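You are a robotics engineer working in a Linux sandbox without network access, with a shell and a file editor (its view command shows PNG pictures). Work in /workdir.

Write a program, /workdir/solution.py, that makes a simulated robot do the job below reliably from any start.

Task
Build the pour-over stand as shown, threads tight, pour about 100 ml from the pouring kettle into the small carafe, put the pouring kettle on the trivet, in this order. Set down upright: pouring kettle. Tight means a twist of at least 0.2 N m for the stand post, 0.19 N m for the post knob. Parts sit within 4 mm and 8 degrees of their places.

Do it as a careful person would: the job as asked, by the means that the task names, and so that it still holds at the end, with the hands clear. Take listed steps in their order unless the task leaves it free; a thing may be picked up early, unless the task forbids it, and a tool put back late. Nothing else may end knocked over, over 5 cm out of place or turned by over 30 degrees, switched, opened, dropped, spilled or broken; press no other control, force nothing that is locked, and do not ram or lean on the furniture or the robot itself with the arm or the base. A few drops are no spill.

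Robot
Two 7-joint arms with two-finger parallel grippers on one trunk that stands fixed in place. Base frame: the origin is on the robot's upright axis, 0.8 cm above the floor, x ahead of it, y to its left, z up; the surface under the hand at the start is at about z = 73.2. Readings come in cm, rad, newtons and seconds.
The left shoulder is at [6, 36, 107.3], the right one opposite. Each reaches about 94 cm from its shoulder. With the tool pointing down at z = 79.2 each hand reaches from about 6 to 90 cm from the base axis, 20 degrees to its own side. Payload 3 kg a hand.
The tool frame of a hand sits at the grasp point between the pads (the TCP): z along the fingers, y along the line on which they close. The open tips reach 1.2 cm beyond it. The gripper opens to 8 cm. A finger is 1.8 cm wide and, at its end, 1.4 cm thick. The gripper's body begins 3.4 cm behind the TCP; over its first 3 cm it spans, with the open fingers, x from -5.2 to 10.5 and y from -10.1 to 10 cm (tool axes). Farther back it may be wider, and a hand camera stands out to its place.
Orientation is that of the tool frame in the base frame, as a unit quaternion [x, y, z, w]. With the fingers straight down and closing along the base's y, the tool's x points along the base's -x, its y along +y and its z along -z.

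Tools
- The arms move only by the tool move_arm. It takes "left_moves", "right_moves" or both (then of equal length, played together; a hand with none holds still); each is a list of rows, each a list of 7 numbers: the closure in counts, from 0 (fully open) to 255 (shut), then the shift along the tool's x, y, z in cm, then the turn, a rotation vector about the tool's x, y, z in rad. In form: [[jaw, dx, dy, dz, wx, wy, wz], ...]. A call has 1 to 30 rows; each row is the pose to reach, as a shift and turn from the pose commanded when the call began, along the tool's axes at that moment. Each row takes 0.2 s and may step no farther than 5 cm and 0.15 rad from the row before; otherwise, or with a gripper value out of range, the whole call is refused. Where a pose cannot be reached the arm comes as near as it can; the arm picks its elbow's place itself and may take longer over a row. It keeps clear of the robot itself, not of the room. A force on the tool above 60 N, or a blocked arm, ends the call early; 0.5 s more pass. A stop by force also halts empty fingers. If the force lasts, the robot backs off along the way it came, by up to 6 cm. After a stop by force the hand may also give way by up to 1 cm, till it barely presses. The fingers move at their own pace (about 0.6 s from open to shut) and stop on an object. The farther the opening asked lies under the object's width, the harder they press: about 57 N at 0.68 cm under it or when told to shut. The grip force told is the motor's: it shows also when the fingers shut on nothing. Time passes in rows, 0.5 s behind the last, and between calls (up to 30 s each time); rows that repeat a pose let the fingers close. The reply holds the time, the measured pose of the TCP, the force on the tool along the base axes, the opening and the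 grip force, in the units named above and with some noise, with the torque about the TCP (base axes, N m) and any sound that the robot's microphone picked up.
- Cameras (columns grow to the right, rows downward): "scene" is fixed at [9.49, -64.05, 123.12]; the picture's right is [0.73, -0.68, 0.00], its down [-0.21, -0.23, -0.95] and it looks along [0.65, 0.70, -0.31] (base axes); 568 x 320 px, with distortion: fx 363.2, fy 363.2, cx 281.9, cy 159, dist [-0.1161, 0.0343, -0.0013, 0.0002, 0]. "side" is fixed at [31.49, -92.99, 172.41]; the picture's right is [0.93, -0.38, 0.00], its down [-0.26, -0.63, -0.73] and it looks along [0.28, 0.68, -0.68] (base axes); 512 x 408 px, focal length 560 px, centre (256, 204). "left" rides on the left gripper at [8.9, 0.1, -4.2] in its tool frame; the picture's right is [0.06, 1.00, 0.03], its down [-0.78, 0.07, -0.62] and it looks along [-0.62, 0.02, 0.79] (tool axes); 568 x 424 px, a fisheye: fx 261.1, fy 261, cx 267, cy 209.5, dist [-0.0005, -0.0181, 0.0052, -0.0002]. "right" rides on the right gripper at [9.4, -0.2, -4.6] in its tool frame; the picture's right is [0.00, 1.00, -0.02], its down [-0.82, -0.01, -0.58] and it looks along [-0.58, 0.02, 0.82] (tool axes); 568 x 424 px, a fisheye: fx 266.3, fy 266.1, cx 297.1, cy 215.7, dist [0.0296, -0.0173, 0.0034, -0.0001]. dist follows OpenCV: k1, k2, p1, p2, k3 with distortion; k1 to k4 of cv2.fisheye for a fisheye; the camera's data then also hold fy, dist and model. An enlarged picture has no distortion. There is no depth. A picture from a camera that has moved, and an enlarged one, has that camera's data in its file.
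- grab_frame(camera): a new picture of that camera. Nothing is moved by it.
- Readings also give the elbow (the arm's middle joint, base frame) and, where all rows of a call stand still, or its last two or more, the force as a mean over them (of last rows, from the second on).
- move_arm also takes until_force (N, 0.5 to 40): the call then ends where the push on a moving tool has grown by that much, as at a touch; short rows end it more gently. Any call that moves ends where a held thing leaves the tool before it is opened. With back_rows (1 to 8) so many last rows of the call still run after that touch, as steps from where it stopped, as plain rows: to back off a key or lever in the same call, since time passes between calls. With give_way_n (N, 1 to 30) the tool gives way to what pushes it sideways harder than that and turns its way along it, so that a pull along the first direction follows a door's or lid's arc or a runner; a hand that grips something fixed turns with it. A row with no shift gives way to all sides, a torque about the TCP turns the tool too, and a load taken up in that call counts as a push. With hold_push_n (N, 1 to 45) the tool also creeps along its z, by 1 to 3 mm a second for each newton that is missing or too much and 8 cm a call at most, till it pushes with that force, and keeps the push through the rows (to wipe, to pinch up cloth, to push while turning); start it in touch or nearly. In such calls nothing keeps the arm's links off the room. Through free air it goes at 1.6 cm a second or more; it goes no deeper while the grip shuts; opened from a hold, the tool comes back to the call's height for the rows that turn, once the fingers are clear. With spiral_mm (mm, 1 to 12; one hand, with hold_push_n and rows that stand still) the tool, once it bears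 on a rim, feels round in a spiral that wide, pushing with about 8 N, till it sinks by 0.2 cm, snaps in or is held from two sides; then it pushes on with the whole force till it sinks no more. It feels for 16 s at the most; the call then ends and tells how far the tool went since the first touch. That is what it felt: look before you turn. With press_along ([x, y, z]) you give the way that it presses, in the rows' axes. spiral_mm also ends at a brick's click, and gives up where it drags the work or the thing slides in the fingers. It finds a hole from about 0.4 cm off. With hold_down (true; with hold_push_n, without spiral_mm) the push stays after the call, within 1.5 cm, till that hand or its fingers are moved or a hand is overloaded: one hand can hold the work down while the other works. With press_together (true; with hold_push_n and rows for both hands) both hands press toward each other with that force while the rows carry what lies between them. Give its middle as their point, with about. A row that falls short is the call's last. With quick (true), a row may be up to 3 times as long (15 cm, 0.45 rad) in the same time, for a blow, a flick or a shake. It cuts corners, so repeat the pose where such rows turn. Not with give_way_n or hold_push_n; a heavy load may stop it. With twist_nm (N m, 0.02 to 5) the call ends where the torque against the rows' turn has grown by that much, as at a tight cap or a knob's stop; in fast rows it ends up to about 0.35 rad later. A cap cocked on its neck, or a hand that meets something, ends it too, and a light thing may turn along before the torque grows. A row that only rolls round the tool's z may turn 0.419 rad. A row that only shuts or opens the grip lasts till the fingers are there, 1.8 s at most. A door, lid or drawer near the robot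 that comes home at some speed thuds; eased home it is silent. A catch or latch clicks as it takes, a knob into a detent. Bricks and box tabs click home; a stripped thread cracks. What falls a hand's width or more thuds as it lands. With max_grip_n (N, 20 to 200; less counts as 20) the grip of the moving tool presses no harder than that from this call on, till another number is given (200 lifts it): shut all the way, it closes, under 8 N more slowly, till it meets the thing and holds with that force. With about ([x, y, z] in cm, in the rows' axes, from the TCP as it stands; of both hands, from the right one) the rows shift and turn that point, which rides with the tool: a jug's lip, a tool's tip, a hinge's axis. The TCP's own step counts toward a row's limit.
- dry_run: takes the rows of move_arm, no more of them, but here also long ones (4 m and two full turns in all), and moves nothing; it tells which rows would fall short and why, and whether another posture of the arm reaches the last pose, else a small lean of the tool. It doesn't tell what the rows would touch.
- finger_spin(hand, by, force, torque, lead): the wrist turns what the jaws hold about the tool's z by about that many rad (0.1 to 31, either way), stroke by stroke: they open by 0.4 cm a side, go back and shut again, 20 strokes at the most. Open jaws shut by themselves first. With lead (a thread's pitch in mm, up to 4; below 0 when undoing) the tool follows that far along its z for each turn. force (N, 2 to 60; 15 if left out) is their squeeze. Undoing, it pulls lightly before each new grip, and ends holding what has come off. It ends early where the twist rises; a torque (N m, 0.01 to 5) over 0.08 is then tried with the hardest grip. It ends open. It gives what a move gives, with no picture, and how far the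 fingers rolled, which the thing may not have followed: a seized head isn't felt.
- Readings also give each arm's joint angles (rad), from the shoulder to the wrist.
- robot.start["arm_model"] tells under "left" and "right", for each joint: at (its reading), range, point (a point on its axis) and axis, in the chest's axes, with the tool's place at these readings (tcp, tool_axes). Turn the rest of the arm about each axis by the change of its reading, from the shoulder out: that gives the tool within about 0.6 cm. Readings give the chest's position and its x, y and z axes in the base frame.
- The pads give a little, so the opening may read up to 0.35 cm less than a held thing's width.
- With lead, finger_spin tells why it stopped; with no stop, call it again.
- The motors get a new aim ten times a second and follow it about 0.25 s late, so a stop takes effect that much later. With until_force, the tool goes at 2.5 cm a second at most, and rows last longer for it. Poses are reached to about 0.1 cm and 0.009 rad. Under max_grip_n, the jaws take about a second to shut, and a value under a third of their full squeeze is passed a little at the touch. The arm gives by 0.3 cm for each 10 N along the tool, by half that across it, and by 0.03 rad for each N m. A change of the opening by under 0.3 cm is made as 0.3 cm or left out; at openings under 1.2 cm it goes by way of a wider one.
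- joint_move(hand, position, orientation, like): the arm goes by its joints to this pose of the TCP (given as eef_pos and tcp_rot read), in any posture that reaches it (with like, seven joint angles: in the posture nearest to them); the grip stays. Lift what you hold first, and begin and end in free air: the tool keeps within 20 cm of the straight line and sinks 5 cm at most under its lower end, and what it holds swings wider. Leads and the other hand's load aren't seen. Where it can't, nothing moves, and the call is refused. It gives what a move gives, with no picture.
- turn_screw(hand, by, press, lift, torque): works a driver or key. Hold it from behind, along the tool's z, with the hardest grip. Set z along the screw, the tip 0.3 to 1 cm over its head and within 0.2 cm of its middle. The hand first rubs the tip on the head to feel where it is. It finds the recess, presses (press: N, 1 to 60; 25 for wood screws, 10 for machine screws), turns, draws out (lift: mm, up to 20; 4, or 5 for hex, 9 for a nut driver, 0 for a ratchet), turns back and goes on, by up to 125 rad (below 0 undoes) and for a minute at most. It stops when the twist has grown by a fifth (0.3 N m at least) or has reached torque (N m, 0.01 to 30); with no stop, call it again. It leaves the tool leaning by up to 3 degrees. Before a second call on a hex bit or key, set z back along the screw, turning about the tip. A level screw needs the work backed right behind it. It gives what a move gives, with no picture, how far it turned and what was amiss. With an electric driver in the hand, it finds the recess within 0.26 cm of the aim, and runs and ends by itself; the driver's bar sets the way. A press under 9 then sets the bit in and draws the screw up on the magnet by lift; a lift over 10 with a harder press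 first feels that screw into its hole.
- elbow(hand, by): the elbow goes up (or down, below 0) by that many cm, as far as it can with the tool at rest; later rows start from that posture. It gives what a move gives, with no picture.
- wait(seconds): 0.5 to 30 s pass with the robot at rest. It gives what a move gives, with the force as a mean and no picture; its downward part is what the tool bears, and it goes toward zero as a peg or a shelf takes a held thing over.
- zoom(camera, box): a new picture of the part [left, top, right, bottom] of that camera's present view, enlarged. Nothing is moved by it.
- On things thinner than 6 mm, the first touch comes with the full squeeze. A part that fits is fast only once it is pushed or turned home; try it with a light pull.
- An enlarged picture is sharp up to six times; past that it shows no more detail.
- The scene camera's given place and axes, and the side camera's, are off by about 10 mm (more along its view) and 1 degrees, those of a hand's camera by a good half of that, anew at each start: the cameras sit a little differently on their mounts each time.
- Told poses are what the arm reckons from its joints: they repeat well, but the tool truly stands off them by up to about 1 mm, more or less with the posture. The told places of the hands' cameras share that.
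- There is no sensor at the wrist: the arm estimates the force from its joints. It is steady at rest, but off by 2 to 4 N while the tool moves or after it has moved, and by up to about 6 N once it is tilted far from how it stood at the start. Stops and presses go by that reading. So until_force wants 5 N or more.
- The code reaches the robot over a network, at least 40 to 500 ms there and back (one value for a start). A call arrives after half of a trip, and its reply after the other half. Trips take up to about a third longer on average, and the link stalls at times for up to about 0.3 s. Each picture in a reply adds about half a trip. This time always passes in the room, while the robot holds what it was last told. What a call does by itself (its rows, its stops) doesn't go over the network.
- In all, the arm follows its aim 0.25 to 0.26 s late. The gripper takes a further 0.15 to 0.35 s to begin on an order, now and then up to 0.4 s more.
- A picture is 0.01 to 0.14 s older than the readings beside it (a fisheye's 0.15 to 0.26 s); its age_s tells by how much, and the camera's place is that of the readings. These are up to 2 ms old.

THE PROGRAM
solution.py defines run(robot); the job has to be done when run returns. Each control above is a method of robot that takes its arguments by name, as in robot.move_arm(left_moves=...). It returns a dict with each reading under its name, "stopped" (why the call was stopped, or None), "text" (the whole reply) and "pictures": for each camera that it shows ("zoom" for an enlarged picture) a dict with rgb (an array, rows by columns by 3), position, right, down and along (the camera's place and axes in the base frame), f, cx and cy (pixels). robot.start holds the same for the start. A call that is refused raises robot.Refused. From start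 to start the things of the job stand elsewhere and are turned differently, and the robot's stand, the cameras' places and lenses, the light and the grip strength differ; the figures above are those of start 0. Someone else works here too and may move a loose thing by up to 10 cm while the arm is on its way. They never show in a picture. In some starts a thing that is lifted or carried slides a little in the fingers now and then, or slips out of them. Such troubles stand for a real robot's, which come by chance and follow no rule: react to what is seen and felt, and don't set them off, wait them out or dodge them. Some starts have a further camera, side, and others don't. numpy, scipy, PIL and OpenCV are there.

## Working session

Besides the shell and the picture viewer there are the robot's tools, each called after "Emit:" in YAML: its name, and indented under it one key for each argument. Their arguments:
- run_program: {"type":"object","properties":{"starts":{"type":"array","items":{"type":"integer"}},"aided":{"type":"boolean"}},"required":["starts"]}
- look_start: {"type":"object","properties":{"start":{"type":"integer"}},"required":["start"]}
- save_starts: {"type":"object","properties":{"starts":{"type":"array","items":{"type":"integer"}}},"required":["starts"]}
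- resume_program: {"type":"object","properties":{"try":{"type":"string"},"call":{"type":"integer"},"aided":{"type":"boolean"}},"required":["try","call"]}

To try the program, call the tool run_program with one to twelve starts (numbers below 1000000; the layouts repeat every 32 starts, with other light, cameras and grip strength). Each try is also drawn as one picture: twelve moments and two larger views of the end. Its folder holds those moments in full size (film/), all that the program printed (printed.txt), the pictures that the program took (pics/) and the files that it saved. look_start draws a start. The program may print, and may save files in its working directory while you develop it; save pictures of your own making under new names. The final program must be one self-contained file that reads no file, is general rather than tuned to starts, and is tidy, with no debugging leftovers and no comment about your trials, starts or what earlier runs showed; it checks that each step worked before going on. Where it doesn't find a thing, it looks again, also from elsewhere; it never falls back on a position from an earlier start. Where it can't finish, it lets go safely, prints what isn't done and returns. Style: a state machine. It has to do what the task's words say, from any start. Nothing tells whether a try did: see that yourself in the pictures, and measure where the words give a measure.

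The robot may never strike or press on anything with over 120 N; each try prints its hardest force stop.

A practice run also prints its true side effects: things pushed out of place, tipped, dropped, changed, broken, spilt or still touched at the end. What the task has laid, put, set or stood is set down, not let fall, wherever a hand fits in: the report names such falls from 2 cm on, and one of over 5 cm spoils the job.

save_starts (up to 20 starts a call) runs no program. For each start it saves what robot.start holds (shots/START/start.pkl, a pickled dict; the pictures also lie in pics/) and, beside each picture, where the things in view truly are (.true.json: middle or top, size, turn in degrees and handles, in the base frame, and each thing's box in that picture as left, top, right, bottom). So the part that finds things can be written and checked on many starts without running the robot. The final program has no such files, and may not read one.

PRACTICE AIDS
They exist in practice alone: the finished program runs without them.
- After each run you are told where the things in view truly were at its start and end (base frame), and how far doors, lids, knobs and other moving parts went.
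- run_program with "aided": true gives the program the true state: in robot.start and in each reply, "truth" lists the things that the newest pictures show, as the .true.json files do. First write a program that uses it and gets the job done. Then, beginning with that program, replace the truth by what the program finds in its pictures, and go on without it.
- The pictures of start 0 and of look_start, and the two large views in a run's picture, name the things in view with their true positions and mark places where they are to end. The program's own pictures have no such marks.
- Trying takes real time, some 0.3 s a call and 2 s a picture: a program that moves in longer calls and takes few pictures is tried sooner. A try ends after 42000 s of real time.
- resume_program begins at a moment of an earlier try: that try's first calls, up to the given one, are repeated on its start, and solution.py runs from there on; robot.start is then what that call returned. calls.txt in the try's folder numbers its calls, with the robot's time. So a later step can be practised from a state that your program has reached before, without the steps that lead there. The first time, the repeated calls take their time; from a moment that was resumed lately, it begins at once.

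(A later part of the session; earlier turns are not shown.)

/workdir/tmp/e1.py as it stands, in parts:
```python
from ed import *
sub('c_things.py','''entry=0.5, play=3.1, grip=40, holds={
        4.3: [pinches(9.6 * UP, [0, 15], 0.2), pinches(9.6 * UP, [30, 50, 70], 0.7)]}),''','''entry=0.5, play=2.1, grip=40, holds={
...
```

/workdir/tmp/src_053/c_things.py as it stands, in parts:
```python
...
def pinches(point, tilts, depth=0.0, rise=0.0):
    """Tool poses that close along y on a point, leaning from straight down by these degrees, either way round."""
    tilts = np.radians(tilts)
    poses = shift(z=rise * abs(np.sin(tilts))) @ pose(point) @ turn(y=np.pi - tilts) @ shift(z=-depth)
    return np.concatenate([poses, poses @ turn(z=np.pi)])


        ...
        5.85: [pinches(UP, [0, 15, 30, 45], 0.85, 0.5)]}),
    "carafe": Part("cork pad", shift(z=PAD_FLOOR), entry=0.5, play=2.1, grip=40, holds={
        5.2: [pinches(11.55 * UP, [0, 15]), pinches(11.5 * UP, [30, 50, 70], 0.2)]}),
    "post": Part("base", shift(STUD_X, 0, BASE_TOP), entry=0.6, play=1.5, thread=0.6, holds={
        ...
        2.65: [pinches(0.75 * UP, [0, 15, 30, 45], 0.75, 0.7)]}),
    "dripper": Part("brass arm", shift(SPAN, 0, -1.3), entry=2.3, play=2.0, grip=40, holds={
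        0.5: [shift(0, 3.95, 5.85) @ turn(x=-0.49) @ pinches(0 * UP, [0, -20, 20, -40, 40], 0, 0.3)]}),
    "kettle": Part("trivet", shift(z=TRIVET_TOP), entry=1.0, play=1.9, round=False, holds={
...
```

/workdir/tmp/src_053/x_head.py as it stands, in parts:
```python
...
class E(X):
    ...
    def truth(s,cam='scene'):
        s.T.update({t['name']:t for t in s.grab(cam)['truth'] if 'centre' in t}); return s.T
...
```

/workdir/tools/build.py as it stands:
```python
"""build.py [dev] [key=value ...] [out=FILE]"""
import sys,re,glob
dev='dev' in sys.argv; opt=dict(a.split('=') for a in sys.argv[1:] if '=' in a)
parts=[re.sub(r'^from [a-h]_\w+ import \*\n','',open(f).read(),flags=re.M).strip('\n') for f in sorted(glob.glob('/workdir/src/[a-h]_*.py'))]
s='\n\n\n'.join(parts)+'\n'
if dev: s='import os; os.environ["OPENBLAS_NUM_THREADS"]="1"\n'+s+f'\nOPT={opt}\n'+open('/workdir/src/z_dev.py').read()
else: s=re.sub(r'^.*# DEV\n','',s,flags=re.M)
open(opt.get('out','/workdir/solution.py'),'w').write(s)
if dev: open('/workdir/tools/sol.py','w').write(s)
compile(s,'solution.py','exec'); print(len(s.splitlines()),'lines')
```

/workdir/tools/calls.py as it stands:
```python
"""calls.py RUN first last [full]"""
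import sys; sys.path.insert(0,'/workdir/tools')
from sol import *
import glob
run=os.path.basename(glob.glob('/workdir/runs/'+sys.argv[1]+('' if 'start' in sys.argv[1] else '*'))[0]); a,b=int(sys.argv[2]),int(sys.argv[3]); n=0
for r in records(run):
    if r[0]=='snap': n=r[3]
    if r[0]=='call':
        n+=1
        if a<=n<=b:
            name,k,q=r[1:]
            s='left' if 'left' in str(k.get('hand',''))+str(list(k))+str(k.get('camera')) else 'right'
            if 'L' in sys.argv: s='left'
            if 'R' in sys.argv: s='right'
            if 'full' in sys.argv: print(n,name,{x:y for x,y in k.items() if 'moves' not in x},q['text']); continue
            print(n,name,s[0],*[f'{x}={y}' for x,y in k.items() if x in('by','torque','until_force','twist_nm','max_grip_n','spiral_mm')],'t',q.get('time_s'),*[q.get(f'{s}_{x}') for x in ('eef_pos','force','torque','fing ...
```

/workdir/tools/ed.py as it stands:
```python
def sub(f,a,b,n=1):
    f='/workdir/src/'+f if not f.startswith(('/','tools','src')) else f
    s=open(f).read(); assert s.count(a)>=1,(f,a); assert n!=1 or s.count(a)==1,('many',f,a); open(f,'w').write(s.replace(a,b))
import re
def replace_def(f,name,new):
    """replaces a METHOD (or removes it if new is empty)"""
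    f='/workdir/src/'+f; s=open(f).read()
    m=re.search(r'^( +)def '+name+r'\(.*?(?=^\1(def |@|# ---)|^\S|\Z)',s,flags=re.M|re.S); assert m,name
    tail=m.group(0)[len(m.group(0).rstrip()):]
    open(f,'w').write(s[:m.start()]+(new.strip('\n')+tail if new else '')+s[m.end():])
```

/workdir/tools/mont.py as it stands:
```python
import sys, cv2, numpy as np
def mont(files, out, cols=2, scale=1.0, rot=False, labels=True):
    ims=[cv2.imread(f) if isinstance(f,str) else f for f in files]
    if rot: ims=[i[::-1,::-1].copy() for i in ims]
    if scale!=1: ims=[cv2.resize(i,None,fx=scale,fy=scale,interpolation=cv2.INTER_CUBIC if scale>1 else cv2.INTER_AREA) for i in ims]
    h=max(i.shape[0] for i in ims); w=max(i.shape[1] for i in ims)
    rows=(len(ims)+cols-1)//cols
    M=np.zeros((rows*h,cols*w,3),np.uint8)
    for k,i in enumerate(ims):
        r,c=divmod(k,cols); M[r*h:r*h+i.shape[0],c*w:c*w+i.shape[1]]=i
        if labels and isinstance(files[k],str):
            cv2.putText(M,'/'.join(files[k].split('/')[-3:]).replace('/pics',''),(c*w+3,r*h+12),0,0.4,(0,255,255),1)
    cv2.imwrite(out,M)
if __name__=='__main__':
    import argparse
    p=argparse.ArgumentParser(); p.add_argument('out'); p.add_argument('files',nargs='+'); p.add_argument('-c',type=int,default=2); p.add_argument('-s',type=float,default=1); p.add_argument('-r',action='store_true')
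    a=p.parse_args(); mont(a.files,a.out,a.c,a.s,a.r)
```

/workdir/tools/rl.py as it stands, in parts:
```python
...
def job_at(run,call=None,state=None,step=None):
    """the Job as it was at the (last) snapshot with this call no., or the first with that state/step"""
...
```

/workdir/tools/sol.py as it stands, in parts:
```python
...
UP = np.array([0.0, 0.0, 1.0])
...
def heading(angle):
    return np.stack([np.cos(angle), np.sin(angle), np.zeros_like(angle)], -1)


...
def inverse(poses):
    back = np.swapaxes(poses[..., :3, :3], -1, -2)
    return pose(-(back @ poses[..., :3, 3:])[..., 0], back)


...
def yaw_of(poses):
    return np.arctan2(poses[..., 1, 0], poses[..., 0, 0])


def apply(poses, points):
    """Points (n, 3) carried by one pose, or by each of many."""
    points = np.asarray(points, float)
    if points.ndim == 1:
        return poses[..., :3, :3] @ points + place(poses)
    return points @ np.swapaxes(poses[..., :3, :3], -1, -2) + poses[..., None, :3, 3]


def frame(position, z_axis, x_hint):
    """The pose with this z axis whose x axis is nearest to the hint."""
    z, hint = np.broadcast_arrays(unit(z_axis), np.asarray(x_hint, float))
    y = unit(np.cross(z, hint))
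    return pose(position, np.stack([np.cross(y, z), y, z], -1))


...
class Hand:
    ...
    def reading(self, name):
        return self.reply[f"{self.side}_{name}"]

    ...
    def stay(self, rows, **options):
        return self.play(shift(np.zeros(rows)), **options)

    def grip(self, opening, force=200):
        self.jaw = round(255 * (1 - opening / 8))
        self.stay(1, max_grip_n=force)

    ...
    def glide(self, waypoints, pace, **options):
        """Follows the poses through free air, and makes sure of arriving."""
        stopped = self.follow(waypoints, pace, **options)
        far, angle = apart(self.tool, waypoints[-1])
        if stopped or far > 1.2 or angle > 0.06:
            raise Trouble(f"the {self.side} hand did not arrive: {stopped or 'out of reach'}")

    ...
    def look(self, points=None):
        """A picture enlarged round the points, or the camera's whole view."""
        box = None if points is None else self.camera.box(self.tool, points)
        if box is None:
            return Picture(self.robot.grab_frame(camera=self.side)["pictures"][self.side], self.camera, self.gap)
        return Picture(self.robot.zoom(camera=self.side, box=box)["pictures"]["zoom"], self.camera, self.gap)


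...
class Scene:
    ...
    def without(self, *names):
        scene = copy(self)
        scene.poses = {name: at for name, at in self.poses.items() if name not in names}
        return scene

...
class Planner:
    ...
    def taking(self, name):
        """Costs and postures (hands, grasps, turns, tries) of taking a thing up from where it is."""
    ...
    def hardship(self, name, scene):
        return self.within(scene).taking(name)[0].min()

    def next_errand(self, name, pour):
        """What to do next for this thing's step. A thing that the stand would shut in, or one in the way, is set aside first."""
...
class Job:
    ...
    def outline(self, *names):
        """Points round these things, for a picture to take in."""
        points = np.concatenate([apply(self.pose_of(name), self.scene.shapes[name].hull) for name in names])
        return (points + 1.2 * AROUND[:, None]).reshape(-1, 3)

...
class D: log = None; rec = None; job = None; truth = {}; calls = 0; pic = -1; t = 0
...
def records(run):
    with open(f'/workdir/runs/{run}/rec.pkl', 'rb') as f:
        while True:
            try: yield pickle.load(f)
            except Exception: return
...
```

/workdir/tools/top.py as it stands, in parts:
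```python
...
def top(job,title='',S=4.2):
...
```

```bash
cd /workdir
cd tools && python rel.py 057 | cut -c1-250; cat > cgap.py <<'E'
"""cgap.py RUN: carafe gaps and true grasp heights"""
from rl import *
for d in sorted(glob.glob(f'/workdir/runs/{sys.argv[1]}_*'),key=lambda d:int(d.split('start')[1])):
    out=[]; T=None; st=None; name=None; lastgap=None
    for r in records(os.path.basename(d)):
        if r[0]=='snap': st=r[2]['state']; name=r[2]['job']['name']; side=['left','right'][r[2]['hand']]
        if r[0]=='pic' and 'small carafe' in r[2]['truth']: T=np.array(r[2]['truth']['small carafe']['centre'])
        if r[0]=='call' and name=='carafe' and side+'_moves' in r[2] and r[2][side+'_moves'][0][0]==255:
            q=r[3]; gap=q[side+'_finger_gap']
            if st=='PICK':
                R=Rotation.from_quat(q[side+'_tcp_rot']).as_matrix(); p=np.array(q[side+'_eef_pos'])-T
                out.append('\n   tilt %.0f z %.2f along %.2f gap %.2f F%.0f'%(np.degrees(np.arccos(-R[2,2])),p[2]+6.14,p@np.cross(R[:,1],[0,0,1]),gap,q[side+'_grasp_force']))
            elif abs(gap-lastgap)>0.06: out.append('%s %.2f'%(st,gap))
            else: continue
            lastgap=gap
    print(d.split('start')[1],*out)
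E
python cgap.py 057
```

```text
102  armyaw 1  base 0.0/-1°  cara-base 0.15  cara-cork 0.20/6.5  cork-base 0.05  drip-arm 0.08  drip-base 0.11
103  armyaw 0  base 0.1/0°  cara-base 0.05  cara-cork 0.00/6.6  cork-base 0.05  drip-arm 0.14  drip-base 0.06
104  armyaw 0  base 0.2/-2°  cara-base 0.14  cara-cork 0.22/6.6  cork-base 0.12  drip-arm 0.07  drip-base 0.11
105  armyaw -1  base 0.1/1°  cara-base 0.18  cara-cork 0.10/6.7  cork-base 0.08  drip-arm 0.06  drip-base 0.14
106  armyaw 1  base 0.1/0°  cara-base 0.18  cara-cork 0.14/6.6  cork-base 0.06  drip-arm 0.12  drip-base 0.18
107  armyaw -1  base 0.8/1°  cara-base 0.08  cara-cork 0.14/6.5  cork-base 0.18  drip-arm 0.03  drip-base 0.14
108  armyaw 0  base 0.0/0°  cara-base 0.15  cara-cork 0.00/6.5  cork-base 0.15  drip-arm 0.08  drip-base 0.07
109  armyaw -1  base 0.8/-8°  cara-base 0.17  cara-cork 0.14/6.5  cork-base 0.05  drip-arm 0.00  drip-base 0.19
110  armyaw 1  base 0.4/4°  cara-base 0.06  cara-cork 0.00/6.6  cork-base 0.06  drip-arm 0.10  drip-base 0.06
111  armyaw 0  base 0.1/0°  cara-base 0.27  cara-cork 0.22/6.5  cork-base 0.07  drip-arm 0.10  drip-base 0.21
102 
   tilt 15 z 11.40 along 0.01 gap 4.19 F35 
   tilt 15 z 11.34 along 0.06 gap 4.69 F35 
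   tilt 30 z 11.48 along 0.14 gap 4.24 F36 
   tilt 30 z 11.51 along 0.07 gap 4.22 F35 
   tilt 30 z 11.53 along 0.03 gap 5.25 F35
103 
   tilt 0 z 11.43 along -0.01 gap 5.21 F40
104 
   tilt 0 z 11.46 along 0.06 gap 5.15 F39
105 
   tilt 0 z 11.34 along -0.05 gap 5.12 F35 SEAT 4.64
106 
   tilt 0 z 11.37 along -0.11 gap 4.49 F36 
   tilt 0 z 11.25 along 0.05 gap 4.14 F36 
   tilt 0 z 11.32 along -0.14 gap 4.14 F36 
   tilt 0 z 11.33 along 0.13 gap 4.16 F36 
   tilt 0 z 11.31 along -0.12 gap 4.14 F36 
   tilt 0 z 11.30 along -0.01 gap 5.12 F36
107 
   tilt 0 z 11.43 along 0.02 gap 5.21 F35
108 
   tilt 0 z 11.42 along -0.03 gap 5.11 F41
109 
   tilt 15 z 11.40 along 0.03 gap 5.18 F39
110 
   tilt 15 z 11.52 along 0.07 gap 5.31 F41
111 
   tilt 50 z 11.50 along 0.14 gap 5.32 F36
```

```bash
cd /workdir && grep -n -E "^PICK|^RECOVER|^LIFT" runs/057_start106/log.txt | head -14; cd tools; python calls.py 057_start106 66 84 | cut -c1-170; ls ../tmp/*.py; grep -n -B12 -A14 "has left the fingers" ../runs/057_start105/log.txt | cut -c1-200
```

```text
16:PICK ['cork pad'] left  call 36 t 50.0 cpu 13 cost 1.8
19:LIFT ['cork pad'] left  call 49 t 86.0 cpu 14 cost 1.8
34:PICK ['carafe'] left  call 63 t 111.0 cpu 17 cost 1.5
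38:RECOVER ['carafe'] left  call 72 t 129.9 cpu 17 cost 1.5
43:PICK ['carafe'] left  call 82 t 147.8 cpu 19 cost 1.6
47:RECOVER ['carafe'] left  call 91 t 165.8 cpu 20 cost 1.6
52:PICK ['carafe'] left  call 101 t 182.2 cpu 22 cost 1.6
56:RECOVER ['carafe'] left  call 110 t 201.4 cpu 22 cost 1.6
61:PICK ['carafe'] left  call 120 t 217.3 cpu 25 cost 1.6
65:RECOVER ['carafe'] left  call 128 t 235.1 cpu 25 cost 1.6
70:PICK ['carafe'] left  call 138 t 251.7 cpu 27 cost 1.6
74:RECOVER ['carafe'] left  call 146 t 268.6 cpu 28 cost 1.6
79:PICK ['carafe'] left  call 156 t 284.7 cpu 30 cost 1.6
82:LIFT ['carafe'] left  call 164 t 301.5 cpu 30 cost 1.6
66 move_arm l t 119.0 [76.52, 37.44, 92.43] [0.6, -0.7, -0.4] [0.18, 0.11, 0.1] 7.2 
67 grab_frame l t None None None None None 
68 zoom l t None None None None None 
69 move_arm l until_force=8 t 123.9 [76.49, 37.39, 88.92] [0.5, -1.5, -0.6] [0.16, 0.23, 0.13] 7.2 
70 zoom l t None None None None None 
71 move_arm l until_force=8 t 127.9 [76.47, 37.45, 85.52] [1.8, -0.9, 0.8] [0.24, 0.23, 0.07] 7.2 
72 move_arm l max_grip_n=40 t 129.9 [76.45, 37.45, 85.43] [1.4, 0.0, 0.6] [0.11, 0.23, 0.08] 4.49 
73 move_arm l max_grip_n=200 t 131.8 [76.48, 37.47, 85.5] [0.0, -1.3, 0.4] [0.19, 0.04, 0.01] 7.31 
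74 move_arm l t 135.3 [76.49, 37.46, 92.46] [1.7, -1.0, 0.9] [0.26, 0.32, -0.08] 7.31 
75 move_arm l max_grip_n=200 t 136.9 [76.49, 37.46, 92.43] [-0.5, -0.6, -0.3] [0.18, 0.1, 0.08] 8.0 
76 joint_move l t 139.5 [76.51, 39.87, 113.87] [0.2, 0.1, -0.3] [-0.04, 0.06, 0.04] 8.0 
77 move_arm l t 141.4 [76.5, 39.96, 113.84] [0.8, 0.0, -0.3] [-0.03, 0.1, 0.09] 8.0 
78 zoom l t None None None None None 
79 move_arm l max_grip_n=200 t 143.2 [76.5, 39.95, 113.85] [0.9, 0.1, -0.1] [-0.02, 0.12, 0.11] 8.0 
80 joint_move l t 146.8 [65.89, 39.9, 112.12] [0.4, -0.5, -0.4] [0.12, 0.19, 0.13] 8.0 
81 move_arm l t 147.8 [65.91, 39.89, 112.13] [0.3, -0.6, -0.6] [0.12, 0.16, 0.12] 8.0 
82 zoom l t None None None None None 
83 move_arm l max_grip_n=200 t 151.6 [65.91, 39.89, 112.14] [0.4, -0.5, -0.5] [0.13, 0.19, 0.13] 7.31 
84 joint_move l t 153.6 [76.26, 37.74, 92.49] [-0.2, -0.1, -0.4] [0.01, 0.01, -0.02] 7.31 
../tmp/e1.py
../tmp/e2.py
../tmp/e3.py
../tmp/exp_k.py
../tmp/exp_s.py
../tmp/p.py
../tmp/p2.py
../tmp/t.py
../tmp/t1.py
../tmp/t2.py
../tmp/t3.py
38-    hold p28 carafe by=[ 0.    0.   -0.08] rot=[-0.07 -0.62 -0.  ] like=1.33 err=[ 0.29 -0.13 -0.17]
39-CARRY ['carafe'] right  call 71 t 99.3 cpu 18 cost 1.9
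40-AIM ['carafe'] right  call 74 t 104.8 cpu 18 cost 0.8
41-    hold p29 carafe by=[-0.    0.   -0.01] rot=[-0.06 -0.47 -0.01] like=1.32 err=[ 0.11 -0.2  -0.18]
42-    around p30 dripper like=1.07
43-    measure p31 base by=[ 0.01 -0.06 -0.  ] like=1.49 err=[-0.03 -0.08 -0.11]
44-    measure p31 cork pad by=[-0.12 -0.01  0.  ] like=1.35 err=[-0.01 -0.08 -0.11]
45-    hold p32 carafe by=[ 0.    0.   -0.02] rot=[-0.1  -0.15 -0.02] like=1.4 err=[ 0.12 -0.2  -0.17]
46-    aim p32 miss=[ 0.06 -0.1 ]
47-    hold p33 carafe by=[0. 0. 0.] rot=[-0.12 -0.09 -0.03] like=1.42 err=[ 0.09 -0.17 -0.14]
48-    aim p33 miss=[-0.01 -0.01]
49-SEAT ['carafe'] right  call 81 t 109.1 cpu 19 cost 0.8
50:Trouble in SEAT: the carafe has left the fingers
51-RECOVER ['carafe'] right  call 82 t 113.0 cpu 19 cost 0.8
52-SEARCH ['carafe'] right  call 84 t 116.4 cpu 19 cost 0.8
53-    search p35 carafe merit=[1.78 1.74 0.56]
54-SEARCH ['carafe'] right  call 92 t 125.5 cpu 20 cost 0.8
55-PLAN ['carafe'] right  call 92 t 125.5 cpu 20 cost 0.8
56-CHECK ['carafe'] right  call 92 t 125.5 cpu 20 cost 0.8
57-    measure p36 base by=[0.16 0.1  0.  ] like=1.5 err=[ 0.02  0.02 -0.11]
58-    check p36 carafe off=[-0.15 -0.81  0.27] rot=[ 1.5  -3.93 -0.24] like=1.86 err=[ 0.06  0.05 -0.22]
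59-PLAN ['post'] right  call 95 t 128.0 cpu 21 cost 0.8
60-PICK ['post'] right via call 95 t 128.0 cpu 26 cost 8.2
61-    measure p38 post by=[-0.15  0.14 -0.19] like=1.43 err=[-0.16  0.18 -0.39]
62-    measure p39 post by=[-0.05 -0.01  0.1 ] like=1.44 err=[-0.2   0.19 -0.42]
63-LIFT ['post'] right via call 104 t 146.1 cpu 27 cost 8.2
64-    hold p40 post by=[-0.02 -0.   -0.09] rot=[ 0.    0.22 -0.21] like=1.22 err=[-0.14  0.17 -0.33]
```

```bash
cd /workdir && cat > tmp/exp_c.py <<'E'
def exp(job):
    hand = job.hand
    def tz():
        hand.look(job.outline("carafe")); t = D.truth['small carafe']; return np.array(t['centre'])
    c = tz(); foot = c[2] - 6.14
    for z in (11.3, 11.7, 12.1, 12.5, 10.9, 10.5, 10.1, 9.7, 9.3):
        out = []
        for roll in (0, 0.13, 0.26):
            c = tz()
            hand.glide([frame([c[0], c[1], foot + z], -UP, heading(yaw0(hand) + roll))], 0.2)
            hand.grip(0, 40); g = hand.gap; hand.stay(3); d = tz() - c
            out.append('gap %.2f %.2f dz %.1f Fz %.1f' % (g, hand.gap, d[2], hand.reading('force')[2]))
            hand.grip(7.3)
        print(z, *out, sep=' | ')
Y = []
def yaw0(hand):
    if not Y: Y.append(yaw_of(hand.tool))
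    return Y[0]
E
python tools/build.py dev resume=057_start106 exp=exp_c.py
```

```text
2098 lines
```

Emit:
resume_program:
  try: "057_start106"
  call: 71
  aided: true

```text
start 106: the program ran to its end; ended at 359 s after 147 calls; force stops 0; side effects: po carafe is still touched; picture: runs/058_start106/film.png
truly, at the start (base frame, cm): cork pad middle [54.7, 26.9, 74.7], turned -76.0 degrees; small carafe middle [76.6, 37.3, 80.2], turned -38.0 degrees; brass arm middle [58.3, 14.7, 75.0], turned -75.0 degrees; cone dripper middle [71.3, 48.0, 77.6], turned -47.0 degrees; stand post middle [51.6, 42.5, 75.4], turned 131.0 degrees; post knob middle [69.7, 35.9, 75.0], turned -145.0 degrees; pouring kettle middle [72.8, -8.3, 79.1], turned -158.0 degrees; trivet top [64.6, 0.1, 74.8], turned -168.0 degrees
truly, at the end (base frame, cm): cork pad middle [74.2, 14.6, 76.1], turned -131.0 degrees; small carafe middle [88.3, 35.7, 80.2], turned -1.0 degrees; brass arm middle [58.3, 14.7, 75.0], turned -75.0 degrees; cone dripper middle [71.3, 48.0, 77.6], turned -47.0 degrees; stand post middle [51.6, 42.5, 75.4], turned 131.0 degrees; post knob middle [69.7, 35.9, 75.0], turned -145.0 degrees; pouring kettle middle [72.8, -8.3, 79.1], turned -158.0 degrees; trivet top [64.6, 0.1, 74.8], turned -168.0 degrees; stand base middle [73.1, 17.6, 75.5], turned -70.0 degrees; pour-over stand leaflet middle [105.6, 16.7, 87.3], turned -74.0 degrees; trivet middle [64.6, 0.1, 74.4], turned -78.0 degrees
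truly, parts that move: sample box inner wall turns from 90 (shut) to 0 (open) degrees: -0 at the start, -0 to -0 on the way, -0 at the end; sample box wall top turns from 90 (shut) to 0 (open) degrees: -0 at the start, -0 to -0 on the way, -0 at the end; sample box front wall turns from 90 (shut) to 0 (open) degrees: -0 at the start, -0 to -0 on the way, -0 at the end; sample box left front ear turns from 90 (shut) to 0 (open) degrees: -0 at the start, -0 to -0 on the way, -0 at the end
11.3 | gap 4.51 4.51 dz 0.8 Fz -0.3 | gap 4.14 4.14 dz 1.3 Fz 1.3 | gap 4.16 4.16 dz 1.1 Fz 0.3
11.7 | gap 5.35 5.35 dz 0.0 Fz 1.1 | gap 5.29 5.29 dz 0.0 Fz 0.7 | gap 5.21 5.21 dz 0.0 Fz 0.3
12.1 | gap 5.31 5.31 dz 0.0 Fz 0.2 | gap 5.29 5.29 dz 0.0 Fz -0.1 | gap 5.21 5.21 dz 0.0 Fz 1.4
12.5 | gap 5.31 5.31 dz 0.0 Fz -0.3 | gap 5.29 5.29 dz 0.0 Fz 0.3 | gap 5.21 5.21 dz 0.0 Fz -0.1
10.9 | gap 4.22 4.22 dz 0.8 Fz 0.0 | gap 4.24 4.24 dz 0.7 Fz -0.5 | gap 4.58 4.58 dz 0.2 Fz -0.3
10.5 | gap 4.22 4.22 dz 0.4 Fz -0.6 | gap 4.24 4.24 dz 0.4 Fz -1.2 | gap 4.16 4.16 dz 0.3 Fz -0.3
10.1 | gap 4.22 4.22 dz 0.0 Fz -0.1 | gap 4.22 4.22 dz 0.0 Fz -0.7 | gap 4.22 4.22 dz 0.0 Fz -0.6
9.7 | gap 4.22 4.22 dz 0.0 Fz 6.2 | gap 4.22 4.22 dz 0.0 Fz 7.6 | gap 4.22 4.22 dz 0.0 Fz 12.7
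Traceback (most recent call last):
  File "solution.py", line 2096, in run
    try: job.run(); print('poured %.0f' % job.poured, 'cpu %.0f' % time.process_time())
         ~~~~~~~^^
  File "solution.py", line 2095, in <lambda>
    if 'exp' in OPT: exec(open('/workdir/tmp/' + OPT['exp']).read(), globals()); job.run = lambda: exp(job)
                                                                                                   ~~~^^^^^
  File "<string>", line 10, in exp
  File "solution.py", line 865, in glide
    raise Trouble(f"the {self.side} hand did not arrive: {stopped or 'out of reach'}")
<run_path>.Trouble: the left hand did not arrive: out of reach
```

```bash
cd /workdir
PYTHONPATH=tools python - <<'E'
from ed import *
sub('c_things.py','''play=2.1, grip=40, holds={
        5.2: [pinches(11.55 * UP, [0, 15]), pinches(11.5 * UP, [30, 50, 70], 0.2)]}),''','''play=2.0, grip=40, holds={
        5.28: [pinches(12.15 * UP, [0, 15]), pinches(11.95 * UP, [30, 50, 70], 0.2)]}),''')
E
for s in 103 109; do grep -n -B7 -A16 "^Trouble" runs/057_start$s/log.txt | cut -c1-170; echo; done; grep -n -B5 -A8 "^Trouble" runs/057_start110/log.txt | cut -c1-170
```

```text
158-    check p80 post off=[-0.02  0.03 -0.  ] rot=[ 0.03 -0.06 -0.  ] like=1.45 err=[ 0.01  0.04 -0.19]
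159-PLAN ['brass arm'] left  call 255 t 410.4 cpu 42 cost 0.8
160-PICK ['brass arm'] right  call 255 t 410.4 cpu 43 cost 2.8
161-    measure p82 brass arm by=[-0.11 -0.02 -0.  ] like=1.43 err=[ 0.07 -0.09 -0.14]
162-    measure p83 brass arm by=[ 0.07  0.04 -0.  ] like=1.47 err=[ 0.11 -0.07 -0.14]
163-LIFT ['brass arm'] right  call 268 t 432.9 cpu 44 cost 2.8
164-    ! move_arm  stopped in row 8 (right hand): the held thing left the tool; the commanded pose is now the measured one {}
165:Trouble in LIFT: the right hand did not arrive: stopped in row 8 (right hand): the held thing left the tool; the commanded pose is now the measured one
166-RECOVER ['brass arm'] right  call 269 t 434.7 cpu 44 cost 2.8
167-SEARCH ['brass arm'] right  call 271 t 438.6 cpu 44 cost 2.8
168-    search p85 brass arm merit=[1.5  0.91 0.9 ]
169-SEARCH ['brass arm'] right  call 283 t 457.3 cpu 47 cost 0.8
170-PLAN ['brass arm'] right  call 283 t 457.3 cpu 47 cost 0.8
171-PICK ['brass arm'] right  call 283 t 457.3 cpu 48 cost 2.9
172-    ! joint_move   {'posture off': np.float64(1.59)}
173-    measure p87 brass arm by=[-0.08 -0.1  -0.  ] like=1.43 err=[ 0.04 -0.08 -0.14]
174-    measure p88 brass arm by=[ 0.04  0.05 -0.  ] like=1.47 err=[ 0.05 -0.05 -0.14]
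175-LIFT ['brass arm'] right  call 296 t 483.3 cpu 49 cost 2.9
176-    hold p89 brass arm by=[ 0.01 -0.   -0.03] rot=[-0.17 -0.4  -0.11] like=1.48 err=[ 0.01 -0.05 -0.16]
177-CARRY ['brass arm'] right  call 298 t 485.7 cpu 49 cost 2.9
178-AIM ['brass arm'] right  call 301 t 490.8 cpu 50 cost 0.8
179-    hold p90 brass arm by=[ 0.01 -0.    0.01] rot=[-0.12 -0.06  0.01] like=1.46 err=[ 0.02  0.01 -0.12]
180-    measure p92 base by=[-0.07  0.05  0.  ] like=1.5 err=[ 0.02 -0.02 -0.14]
181-    measure p92 post by=[ 0.03  0.04 -0.  ] like=1.43 err=[-0.02  0.08 -0.19]

200-PICK ['knob'] left  call 312 t 556.4 cpu 44 cost 2.3
201-    measure p99 knob by=[0.05 0.05 0.  ] like=1.48 err=[-0.04 -0.1  -0.09]
202-    measure p100 knob by=[-0.    0.03  0.  ] like=1.46 err=[-0.04 -0.07 -0.09]
203-LIFT ['knob'] left  call 323 t 574.9 cpu 45 cost 2.3
204-    hold p101 knob by=[-0.01  0.   -0.01] rot=[-0.    0.06  0.  ] like=1.46 err=[ 0.1  -0.11 -0.12]
205-CARRY ['knob'] left  call 325 t 577.5 cpu 45 cost 2.3
206-    ! joint_move  stopped (left hand): the held thing left the tool; the commanded pose is now the measured one {'heard': 'thud'}
207:Trouble in CARRY: the left hand did not arrive: stopped (left hand): the held thing left the tool; the commanded pose is now the measured one
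208-RECOVER ['knob'] left  call 326 t 580.1 cpu 46 cost 1.1
209-SEARCH ['knob'] left  call 327 t 581.5 cpu 46 cost 1.1
210-    search p103 knob merit=[1.48 0.65 0.61]
211-SEARCH ['knob'] left  call 335 t 592.1 cpu 47 cost 0.8
212-PLAN ['knob'] left  call 335 t 592.1 cpu 47 cost 0.8
213-PICK ['knob'] left via call 335 t 592.1 cpu 50 cost 6.5
214-    measure p105 dripper by=[-0.12  0.01  0.  ] like=1.21 err=[ 0.02  0.11 -0.13]
215-    measure p106 dripper by=[0.07 0.04 0.  ] like=1.22 err=[ 0.09  0.15 -0.13]
216-LIFT ['knob'] left via call 344 t 612.3 cpu 50 cost 6.5
217-    hold p107 dripper by=[-0.02 -0.   -0.09] rot=[-0.13 -0.23  0.32] like=1.39 err=[-0.03  0.04 -0.08]
218-CARRY ['knob'] left via call 346 t 614.9 cpu 50 cost 6.5
219-AIM ['knob'] left via call 351 t 625.0 cpu 51 cost 0.9
220-    hold p108 dripper by=[-0.01 -0.    0.  ] rot=[-0.02 -0.06  0.08] like=1.33 err=[ 0.12 -0.19 -0.13]
221-    hold p110 dripper by=[-0. -0.  0.] rot=[-0.02 -0.01  0.05] like=1.33 err=[ 0.17 -0.16 -0.13]
222-    aim p110 miss=[-0.   -0.03]
223-SEAT ['knob'] left via call 355 t 627.4 cpu 52 cost 0.9
--
322-PICK ['water'] left  call 520 t 982.7 cpu 66 cost 3.3
323-    measure p153 kettle by=[0.09 0.23 0.  ] like=1.36 err=[ 0.13 -0.08 -0.21]
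324-    measure p154 kettle by=[-0.02 -0.04  0.  ] like=1.35 err=[ 0.11 -0.11 -0.21]
325-LIFT ['water'] left  call 534 t 1007.1 cpu 67 cost 3.3
326-    hold p155 kettle by=[ 0.03 -0.01 -0.09] rot=[-0.09 -0.46  0.13] like=1.39 err=[ 0.16 -0.13 -0.05]
327-CARRY ['water'] left  call 536 t 1009.1 cpu 67 cost 3.3
328-    ! move_arm  stopped in row 10 (left hand): the held thing left the tool; the commanded pose is now the measured one {}
329:Trouble in CARRY: the left hand did not arrive: stopped in row 10 (left hand): the held thing left the tool; the commanded pose is now the measured one
330-RECOVER ['water'] left  call 537 t 1012.4 cpu 67 cost 3.3
331-SEARCH ['water'] left  call 538 t 1014.0 cpu 67 cost 3.3
332-    search p157 kettle merit=[1.45 1.15 1.14]
333-SEARCH ['water'] left  call 547 t 1026.3 cpu 69 cost 0.8
334-PLAN ['water'] left  call 547 t 1026.3 cpu 69 cost 0.8
335-PICK ['water'] right via call 547 t 1026.3 cpu 72 cost 8.1
336-    measure p159 kettle by=[ 0.03  0.02 -0.  ] like=1.4 err=[ 0.13 -0.11 -0.21]
337-    measure p160 kettle by=[ 0.05 -0.   -0.  ] like=1.4 err=[ 0.18 -0.11 -0.21]
338-LIFT ['water'] right via call 558 t 1051.6 cpu 73 cost 8.1
339-    hold p161 kettle by=[-0.03  0.    0.1 ] rot=[0.02 0.66 0.14] like=1.21 err=[ 0.07 -0.06 -0.28]
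340-CARRY ['water'] right via call 560 t 1053.6 cpu 73 cost 8.1
341-AIM ['water'] right via call 563 t 1069.7 cpu 73 cost 8.1
342-    hold p162 kettle by=[-0.01 -0.   -0.03] rot=[0.02 0.15 0.06] like=1.24 err=[ 0.03 -0.15 -0.23]
343-    hold p164 kettle by=[-0.01 -0.    0.01] rot=[0.02 0.04 0.01] like=1.24 err=[ 0.1  -0.13 -0.22]
344-    aim p164 miss=[-0.02  0.01]
345-SEAT ['water'] right via call 567 t 1073.1 cpu 74 cost 8.1

50-RELEASE ['carafe'] left  call 85 t 113.5 cpu 17 cost 0.8
51-CHECK ['carafe'] left  call 87 t 117.8 cpu 18 cost 0.8
52-    measure p34 base by=[0.1 0.  0. ] like=1.49 err=[ 0.02 -0.05  0.  ]
53-    check p34 carafe off=[-0.03 -0.03  0.01] rot=[-0.13  0.03 -0.  ] like=1.71 err=[ 0.16 -0.05 -0.15]
54-PLAN ['post'] left  call 88 t 117.8 cpu 18 cost 0.8
55:Trouble in PLAN: no way was found to take the post
56-RECOVER ['post'] left  call 88 t 117.8 cpu 18 cost 0.8
57-SEARCH ['post'] left  call 89 t 119.4 cpu 18 cost 0.8
58-    search p36 post merit=[1.35 1.34 1.34]
59-SEARCH ['post'] left  call 97 t 128.2 cpu 20 cost 0.9
60-PLAN ['post'] left  call 97 t 128.2 cpu 20 cost 0.9
61-PICK ['post'] left via call 97 t 128.2 cpu 23 cost 13.5
62-    measure p38 post by=[ 0.04  0.08 -0.05] like=1.41 err=[ 0.06 -0.03 -0.08]
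63-    measure p39 post by=[-0.03 -0.02 -0.04] like=1.46 err=[ 0.03 -0.05 -0.07]
```

```bash
cd /workdir && grep -n "5.28" src/c_things.py && python tools/build.py dev && cat src/f_scene.py | sed -n 1,150p
```

```text
95:        5.28: [pinches(12.15 * UP, [0, 15]), pinches(11.95 * UP, [30, 50, 70], 0.2)]}),
2098 lines
from e_kinematics import *


# ---------------------------------------------------------------- where things are

LYING_POST = shift(-9, 0, 1.9) @ turn(y=np.radians(93))
COUNTER = [((8, 4.1, -80), (70, 200, 16.9)), ((5.5, 8.5, -80), (8, 200, 13)), ((36, 4.9, 0), (70, 200, 38))]
LOOSE = ["kettle", "trivet", "dripper", "brass arm", "post", "cork pad", "carafe", "knob"]


def wedge_distance(points, right_end, left_end):
    """Distance from a leaflet that leans back from its front edge at x = 0."""
    x, y, z = np.moveaxis(points, -1, 0)
    return np.max([0.47 * z - 0.88 * x, z - 26.5, right_end - y, y - left_end], 0)


class Scene:
    """The poses of the room and of the things that rest in it."""

    def __init__(self):
        self.shapes, self.poses, self.built = build_shapes(), {}, ["base"]
        self.clutter = np.zeros((0, 3))

    @property
    def table(self):
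        return self.poses["room"][2, 3]

    def solids(self, *but):
        return [(self.shapes[name], at) for name, at in self.poses.items()
                if name not in but and isinstance(self.shapes[name], Shape)]

    def move(self, name, at):
        """Sets a thing's pose; all that is built goes along with a part of the stand."""
        for other in self.built if name in self.built else ():
            if other != name:
                self.poses[other] = at @ inverse(self.poses[name]) @ self.poses[other]
        self.poses[name] = at

    def seat(self, name):
        return self.poses[PARTS[name].parent] @ PARTS[name].seat

    def add_to_stand(self, name):
        if name != "kettle":
            self.poses[name], self.built = self.seat(name), list(dict.fromkeys([*self.built, name]))

    def clearance(self, middles, radii, but=(), depth=40):
        """For each set of balls (sets, balls, 3), the least distance from the furniture and the things, up to 5 cm.
        Beside the leaflet, the table counts as free to this depth."""
        room = apply(inverse(self.poses["room"]), middles)
        beside_leaflet = apply(inverse(self.poses["room"]) @ self.poses["leaflet"], [0, -21, 0])[1]
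        least = np.min([*(box_distance(room, *box) for box in COUNTER), 68 - room[..., 0],
                        wedge_distance(room - [depth, 0, 0], -200, beside_leaflet),
                        wedge_distance(apply(inverse(self.poses["leaflet"]), middles), -21, 21)], 0)
        least = np.minimum((least - radii).min(1) - 0.5, 5)
        low, high = middles.min(1), middles.max(1)
        for shape, at in self.solids(*but):
            near = box_distance(apply(at, shape.middle), low, high) < shape.radius + np.max(radii) + least
            gaps = shape.distance(apply(inverse(at), middles[near])) - radii
            least[near] = np.minimum(least[near], gaps.min(1))
        return least

    def free_places(self, name):
        """Poses on the bare table in which a thing can be put down for a while: (places, turns, 4, 4)."""
        spots = apply(self.poses["room"], np.mgrid[4:32:1.5, -70:-6:1.5, 0:1].reshape(3, -1).T)
        room = np.minimum(apply(inverse(self.poses["room"]), spots)[:, 0] + 3, 11)
        room = np.minimum(room, -2 - apply(inverse(self.poses["room"]), spots)[:, 1])
        for points in [apply(at, other.hull) for other, at in self.solids(name)] + [self.clutter]:
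            room = np.minimum(room, norm(spots[:, None, :2] - points[:, :2]).min(1, initial=11))
        merit, chosen = np.where(room > 3.5, room - 0.1 * norm(spots[:, :2] - [56, 0]), -np.inf), []
        while len(chosen) < 6 and np.isfinite(merit.max()):
            chosen.append(spots[merit.argmax()])
            merit[norm(spots - chosen[-1]) < 10] = -np.inf
        spots, is_round = pose(np.reshape(chosen, (-1, 1, 3))), PARTS[name].round
        rests = all_round(1 if is_round else 12) @ shift(-self.shapes[name].middle[0])
        if name == "post" and abs(self.poses.get(name, LYING_POST)[2, 2]) < 0.5:
            rests = np.concatenate([rests, all_round(8) @ LYING_POST])
        poses = (spots @ rests).reshape(-1, 4, 4)
        return poses[[self.stands_free(name, at) for at in poses], None] @ all_round(12 if is_round else 1)

    def stands_free(self, name, at):
        """Whether the thing would be clear of all others, with its foot on the bare table."""
        hull = apply(at, self.shapes[name].hull)
        foot = hull[hull[:, 2] < self.table + 0.8]
        return (norm(foot[:, None, :2] - self.clutter[:, :2]).min(initial=9) > 1 and self.clearance(hull[None], 0, [name])[0] > 1.5
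                and np.all(apply(inverse(self.poses["room"]), foot)[:, :2] * [1, -1] > 1))

    def foreseen(self, name):
        """The scene as it will be when it is this thing's turn."""
        later = self.without()
        for other in list(PARTS)[:list(PARTS).index(name)]:
            later.poses[other] = later.seat(other)
        later.built = ["base", *list(PARTS)[:list(PARTS).index(name)]]
        return later

    def without(self, *names):
        scene = copy(self)
        scene.poses = {name: at for name, at in self.poses.items() if name not in names}
        return scene

    def note_clutter(self, pictures):
        """Marks where the table is covered by something that is no thing of the job."""
        spots = apply(self.poses["room"], np.mgrid[1.5:38, -80:-1.5, 0:1].reshape(3, -1).T)
        votes = np.zeros(len(spots))
        for picture in pictures:
            seen = in_sight(picture, spots, self.solids()) & (self.clearance(spots[:, None], 0) > 1.5)
            if seen.any():
                votes[seen] += 0.4 - picture.tones(spots[seen])[:, WARM]
        self.clutter = spots[votes > 0.5]

    def overlaps(self, name, at, but):
        points = apply(at, self.shapes[name].hull)
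        return np.mean(self.clearance(points[:, None], 0, [*but, *self.built * (name in self.built)], 68) < 0.25) > 0.1

    def is_seated(self, name):
        """Whether a thing is in its place, or on its thread over it."""
        off, middle = inverse(self.seat(name)) @ self.poses[name], self.shapes[name].middle * UP
        aside, leeway = apply(off, middle) - middle, {"kettle": 0.8, "dripper": 0.7, "carafe": 0.55}.get(name, 0.45)
        return bool(norm(aside[:2]) < leeway and abs(aside[2]) < PARTS[name].thread + 0.5 and off[2, 2] > np.cos(0.12)
                    and (name != "brass arm" or abs(yaw_of(off)) < 0.06))

    def likeness(self, name, at, pictures, covers):
        """How well the pictures bear the pose out, with 1 for just well enough; None if it is out of sight."""
        shares = support(self.shapes[name], at, pictures, covers)
        if shares is None:
            return None
        return shares[0] / 0.45 if name == "carafe" else shares[0] * ramp(shares[1], -0.5, 0.3) / 0.66

    def refit(self, name, at, pictures, covers, reaches=(0.8, 0.4, 0.2, 0.12)):
        """A resting thing's pose, made to fit the pictures."""
        lying = abs(at[2, 2]) < 0.9
        turns = lying or name in ("base", "kettle") or (name == "brass arm" and name not in self.built)
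        axes = frame(apply(at, self.shapes[name].middle), UP, at[:3, 2 if lying else 0])
        on_thread = name in ("post", "knob") and name not in self.built and at[2, 3] > self.table + 1
        freedom = (2, 2, 0.3 * (lying or on_thread), 0, 0.05 * lying, 0.2 * turns)
        return fit(self.shapes[name], at, pictures, freedom, covers, axes, reaches)

    def refit_held(self, name, hold, picture, far=False):
        """The likeness of a thing between the fingers, and how it sits there after a small or a far slide or turn."""
        shape, tool = self.shapes[name], picture.tool
        if far:
            pivot, swing = np.meshgrid(np.arange(-1.2, 1.2, 0.07), [0] if PARTS[name].round else np.linspace(-0.4, 0.4, 11))
            holds = turn(y=pivot.ravel()) @ turn(*np.outer(hold[:3, 2], swing)) @ hold
            starts = likeliest(shape, tool @ holds, np.mgrid[-2:2:0.3, 0:1, -2:2:0.3].reshape(3, -1).T @ tool[:3, :3].T, [picture], 8)
        else:
            starts = [*shift(z=[0, -0.35, -0.7, -1.1, 0.4]) @ tool @ hold, *tool @ turn(y=[-0.25, -0.1, 0.1, 0.25]) @ hold,
                      *tool @ shift(x=[-0.5, 0.5]) @ hold]
        poses = [fit(shape, start, [picture], (0.1, 0.03, 0.2, 0.01, 0.04, 0.03), (), tool, (0.3, 0.15, 0.08)) for start in starts]
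        merit = [(self.likeness(name, at, [picture], ()) or 0) * (1 - 0.03 * min(np.sqrt(k), 3)) for k, at in enumerate(poses)]
        return max(merit), inverse(tool) @ poses[np.argmax(merit)]
```

```bash
cd /workdir && sed -n 163,235p src/f_scene.py; cat tools/top.py | head -30
```

```text
    def on_table(self, name, sweep, covers):
        """Poses in which the swept pictures may show the thing resting on the table."""
        shape, pictures, turns = self.shapes[name], sweep.pictures, np.arange(60) * np.pi / 30
        starts = sweep.find(shape, np.eye(4), turns if name in ("base", "kettle", "brass arm") else np.zeros(1), 6)
        if name == "post":
            lying = [self.refit(name, at, pictures, covers) for at in sweep.find(shape, LYING_POST, turns, 8)]
            lying.sort(key=lambda at: self.likeness(name, at, pictures, covers) or 0)
            offsets = np.mgrid[-0.7:0.8:0.7, -0.9:1:0.3, -4:4.1:0.5].reshape(3, -1).T
            for at in lying[-2:]:
                turned = at @ pose(shape.middle) @ turn(x=np.linspace(-0.15, 0.15, 9)) @ pose(-shape.middle)
                starts += [at, *likeliest(shape, turned, offsets @ at[:3, :3].T, pictures, 3)]
        return [self.refit(name, at, pictures, covers) for at in starts]

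    def near_seat(self, name, pictures, covers):
        """Poses in which the pictures may show the thing at its seat, or stuck on the way there."""
        shape, part = self.shapes[name], PARTS[name]
        starts = [*shift(z=[0, part.thread + part.entry]) @ self.seat(name)]
        if name == "brass arm":
            swing, droop = np.mgrid[-3.1:3.1:0.06, 0.04:0.3:0.1].reshape(2, -1)
            starts += [*likeliest(shape, starts[0] @ turn(z=swing) @ turn(y=droop), np.outer(np.arange(0, 3, 0.4), UP), pictures, 5)]
        return [fit(shape, at, pictures, (0.5, 0.5, 0.5, 0.05, 0.05, 0.2 * (not part.round)), covers) for at in starts]

    def search(self, names, pictures, middle, span, least=1.15):
        """Looks for the things within the span of a point and at their seats. Gives those that it doesn't find."""
        for picture in pictures:
            picture.gauge(apply(self.poses["room"], np.mgrid[2:38, -70:-2, 0:1].reshape(3, -1).T))
        sweep, missing = Sweep(pictures, middle - span, middle + span, self.table), list(names)
        for name in names:
            covers = self.solids(*(other for other in missing if other != "base" or name == "base"))
            found = [at for at in self.on_table(name, sweep, covers) if not self.overlaps(name, at, missing)]
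            if name in PARTS and PARTS[name].parent in self.built:
                found += self.near_seat(name, pictures, covers)
            merit = [self.likeness(name, at, pictures, covers) or 0 for at in found]
            dev("search", name=name, merit=sorted(merit)[:-4:-1])  # DEV
            if max(merit, default=0) >= least:
                self.move(name, found[np.argmax(merit)])
                missing.remove(name)
                hull = apply(self.poses[name], self.shapes[name].hull)
                self.clutter = self.clutter[norm(self.clutter[:, None, :2] - hull[:, :2]).min(1) > 1.5]
        return missing

    def find_room(self, pictures, middle):
        """Finds the base near a point at about the table's height, then the table's corner and the leaflet behind the base."""
        for picture in pictures:
            picture.gauge(middle + np.mgrid[-12:16, -25:15, 0:1].reshape(3, -1).T)

        def best_fit(name, poses, least):
            poses = [fit(self.shapes[name], at, pictures, (3, 3, name == "base", 0, 0, 0.15), reaches=(1.8, 0.9, 0.5, 0.3))
                     for at in poses]
            merit = [self.likeness(name, at, pictures, ()) or 0 for at in poses]
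            dev("room", name=name, merit=merit)  # DEV
            if max(merit) < least:
                raise Trouble(f"the {name} was not found")
            return poses[np.argmax(merit)]

        def swept(name, near, span, yaws):
            return Sweep(pictures, near - span, near + span, near[2], 0.8, 1.1).find(self.shapes[name], np.eye(4), yaws, 4)

        base = best_fit("base", swept("base", middle, 48, np.arange(48) * np.pi / 24), 0.9)
        room = best_fit("room", swept("room", place(base), 70, np.arange(-0.5, 0.5, 0.035)), 0.9)
        behind, aside, yaw = np.mgrid[14:30, -20:21, -0.45:0.46:0.05].reshape(3, -1)
        tries = pose(place(base), room[:3, :3]) @ shift(behind, aside) @ turn(z=yaw)
        points, tangents, _ = (v[::3] for v in self.shapes["leaflet"].edges)
        points, tangents = apply(tries, points), apply(pose(rotation=tries[:, :3, :3]), tangents)
        score = sum((picture.edginess(points, tangents, 1.1) * picture.shows(points)).sum(1) for picture in pictures)
        self.poses = {"base": base, "room": room, "leaflet": best_fit("leaflet", tries[np.argsort(-score)[:4]], 0.7)}

    def refit_room(self, pictures):
        for name in ("room", "leaflet"):
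            self.poses[name][2, 3] = self.poses["base"][2, 3]
            self.poses[name] = fit(self.shapes[name], self.poses[name], pictures, (1, 1, 0, 0, 0, 0.03), reaches=(1, 0.5))
from sim import *
def top(job,title='',S=4.2):
    sc=job.scene; R=inverse(sc.poses['room']); im=np.full((int(62*S),int(92*S),3),255,np.uint8)
    px=lambda P:np.c_[(10-P[:,1])*S,(55-P[:,0])*S].astype(np.int32)
    cv2.polylines(im,[px(np.array([(0,-90),(0,0),(68,0)]))],False,(0,0,0)); cv2.polylines(im,[px(np.array([(8,20),(8,4.9),(68,4.9)]))],False,(0,0,255))
    for n,at in sc.poses.items():
        if n=='room': continue
        P=apply(R@at,sc.shapes[n].hull)
        col={'carafe':(200,200,0),'cork pad':(0,140,255),'post':(20,40,120),'knob':(0,0,0),'dripper':(0,160,0),'brass arm':(0,200,220)}.get(n,(130,130,130))
        for u in px(P): cv2.circle(im,tuple(int(v) for v in u),2,col,-1)
    for h in job.hands:
        c=px(apply(R,h.chain.points[:1]))[0]; cv2.circle(im,(int(c[0]),int(c[1])),int(78*S),(255,0,0) if h.side=='left' else (255,0,255),1)
    cv2.putText(im,title,(300,250),0,.7,(0,0,0),2); return im
if __name__=='__main__':
    mont([top(job_at(SC[s],state='PLAN'),str(s)) for s in range(16)],'/workdir/tmp/a.png',4,1.0)
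```

```bash
cd /workdir/tools && cat > ../tmp/t4.py <<'E'
import sys; sys.path.insert(0,'/workdir/tools')
from top import *
ims=[]
for run in ('057:110','052:75','051:43'):
    job=job_at(run,state='PLAN',step='post'); P=job.planner; sc=job.scene
    ims.append(top(job,run))
    c,_=P.taking('post'); print(run,'finite',np.isfinite(c).sum(),'min',c.min(), 'grasps',sorted(set(np.nonzero(np.isfinite(c))[1].tolist())))
    print('  post in room',np.round(apply(inverse(sc.poses['room'])@sc.poses['post'],[(0,0,0),(0,0,17.9)]),2).tolist())
    try: e=P.next_errand('post',False); print('  ',e.name,e.cost)
    except Trouble as t: print('  ',t)
    for o in ('knob','dripper','brass arm'): print('   without',o,P.hardship('post',sc.without(o)))
    print('   bare',P.hardship('post',sc.without('knob','dripper','brass arm')))
job=job_at('057:110',call=97); sc=job.scene; c,_=job.planner.taking('post'); print(np.isfinite(c).sum(),c.min(),sorted(set(np.nonzero(np.isfinite(c))[1].tolist())),np.round(apply(inverse(sc.poses['room'])@sc.poses['post'],[(0,0,0),(0,0,17.9)]),2).tolist())
mont(ims,'/workdir/tmp/a.png',3,1.0)
E
python ../tmp/t4.py
```

```text
057:110 finite 0 min inf grasps []
  post in room [[16.74, 2.62, 0.97], [5.89, -11.61, 0.26]]
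   no way was found to take the post
   without knob inf
   without dripper inf
   without brass arm inf
   bare inf
052:75 finite 0 min inf grasps []
  post in room [[20.62, 2.37, 0.91], [5.65, -7.45, 0.46]]
   no way was found to take the post
   without knob inf
   without dripper inf
   without brass arm inf
   bare inf
051:43 finite 0 min inf grasps []
  post in room [[20.6, 2.5, 1.0], [5.56, -7.16, 0.13]]
   no way was found to take the post
   without knob inf
   without dripper inf
   without brass arm inf
   bare inf
44 7.593065065628981 [26, 34, 38, 39, 40, 45, 46] [[16.78, 2.56, 0.96], [5.76, -11.54, 1.03]]
```

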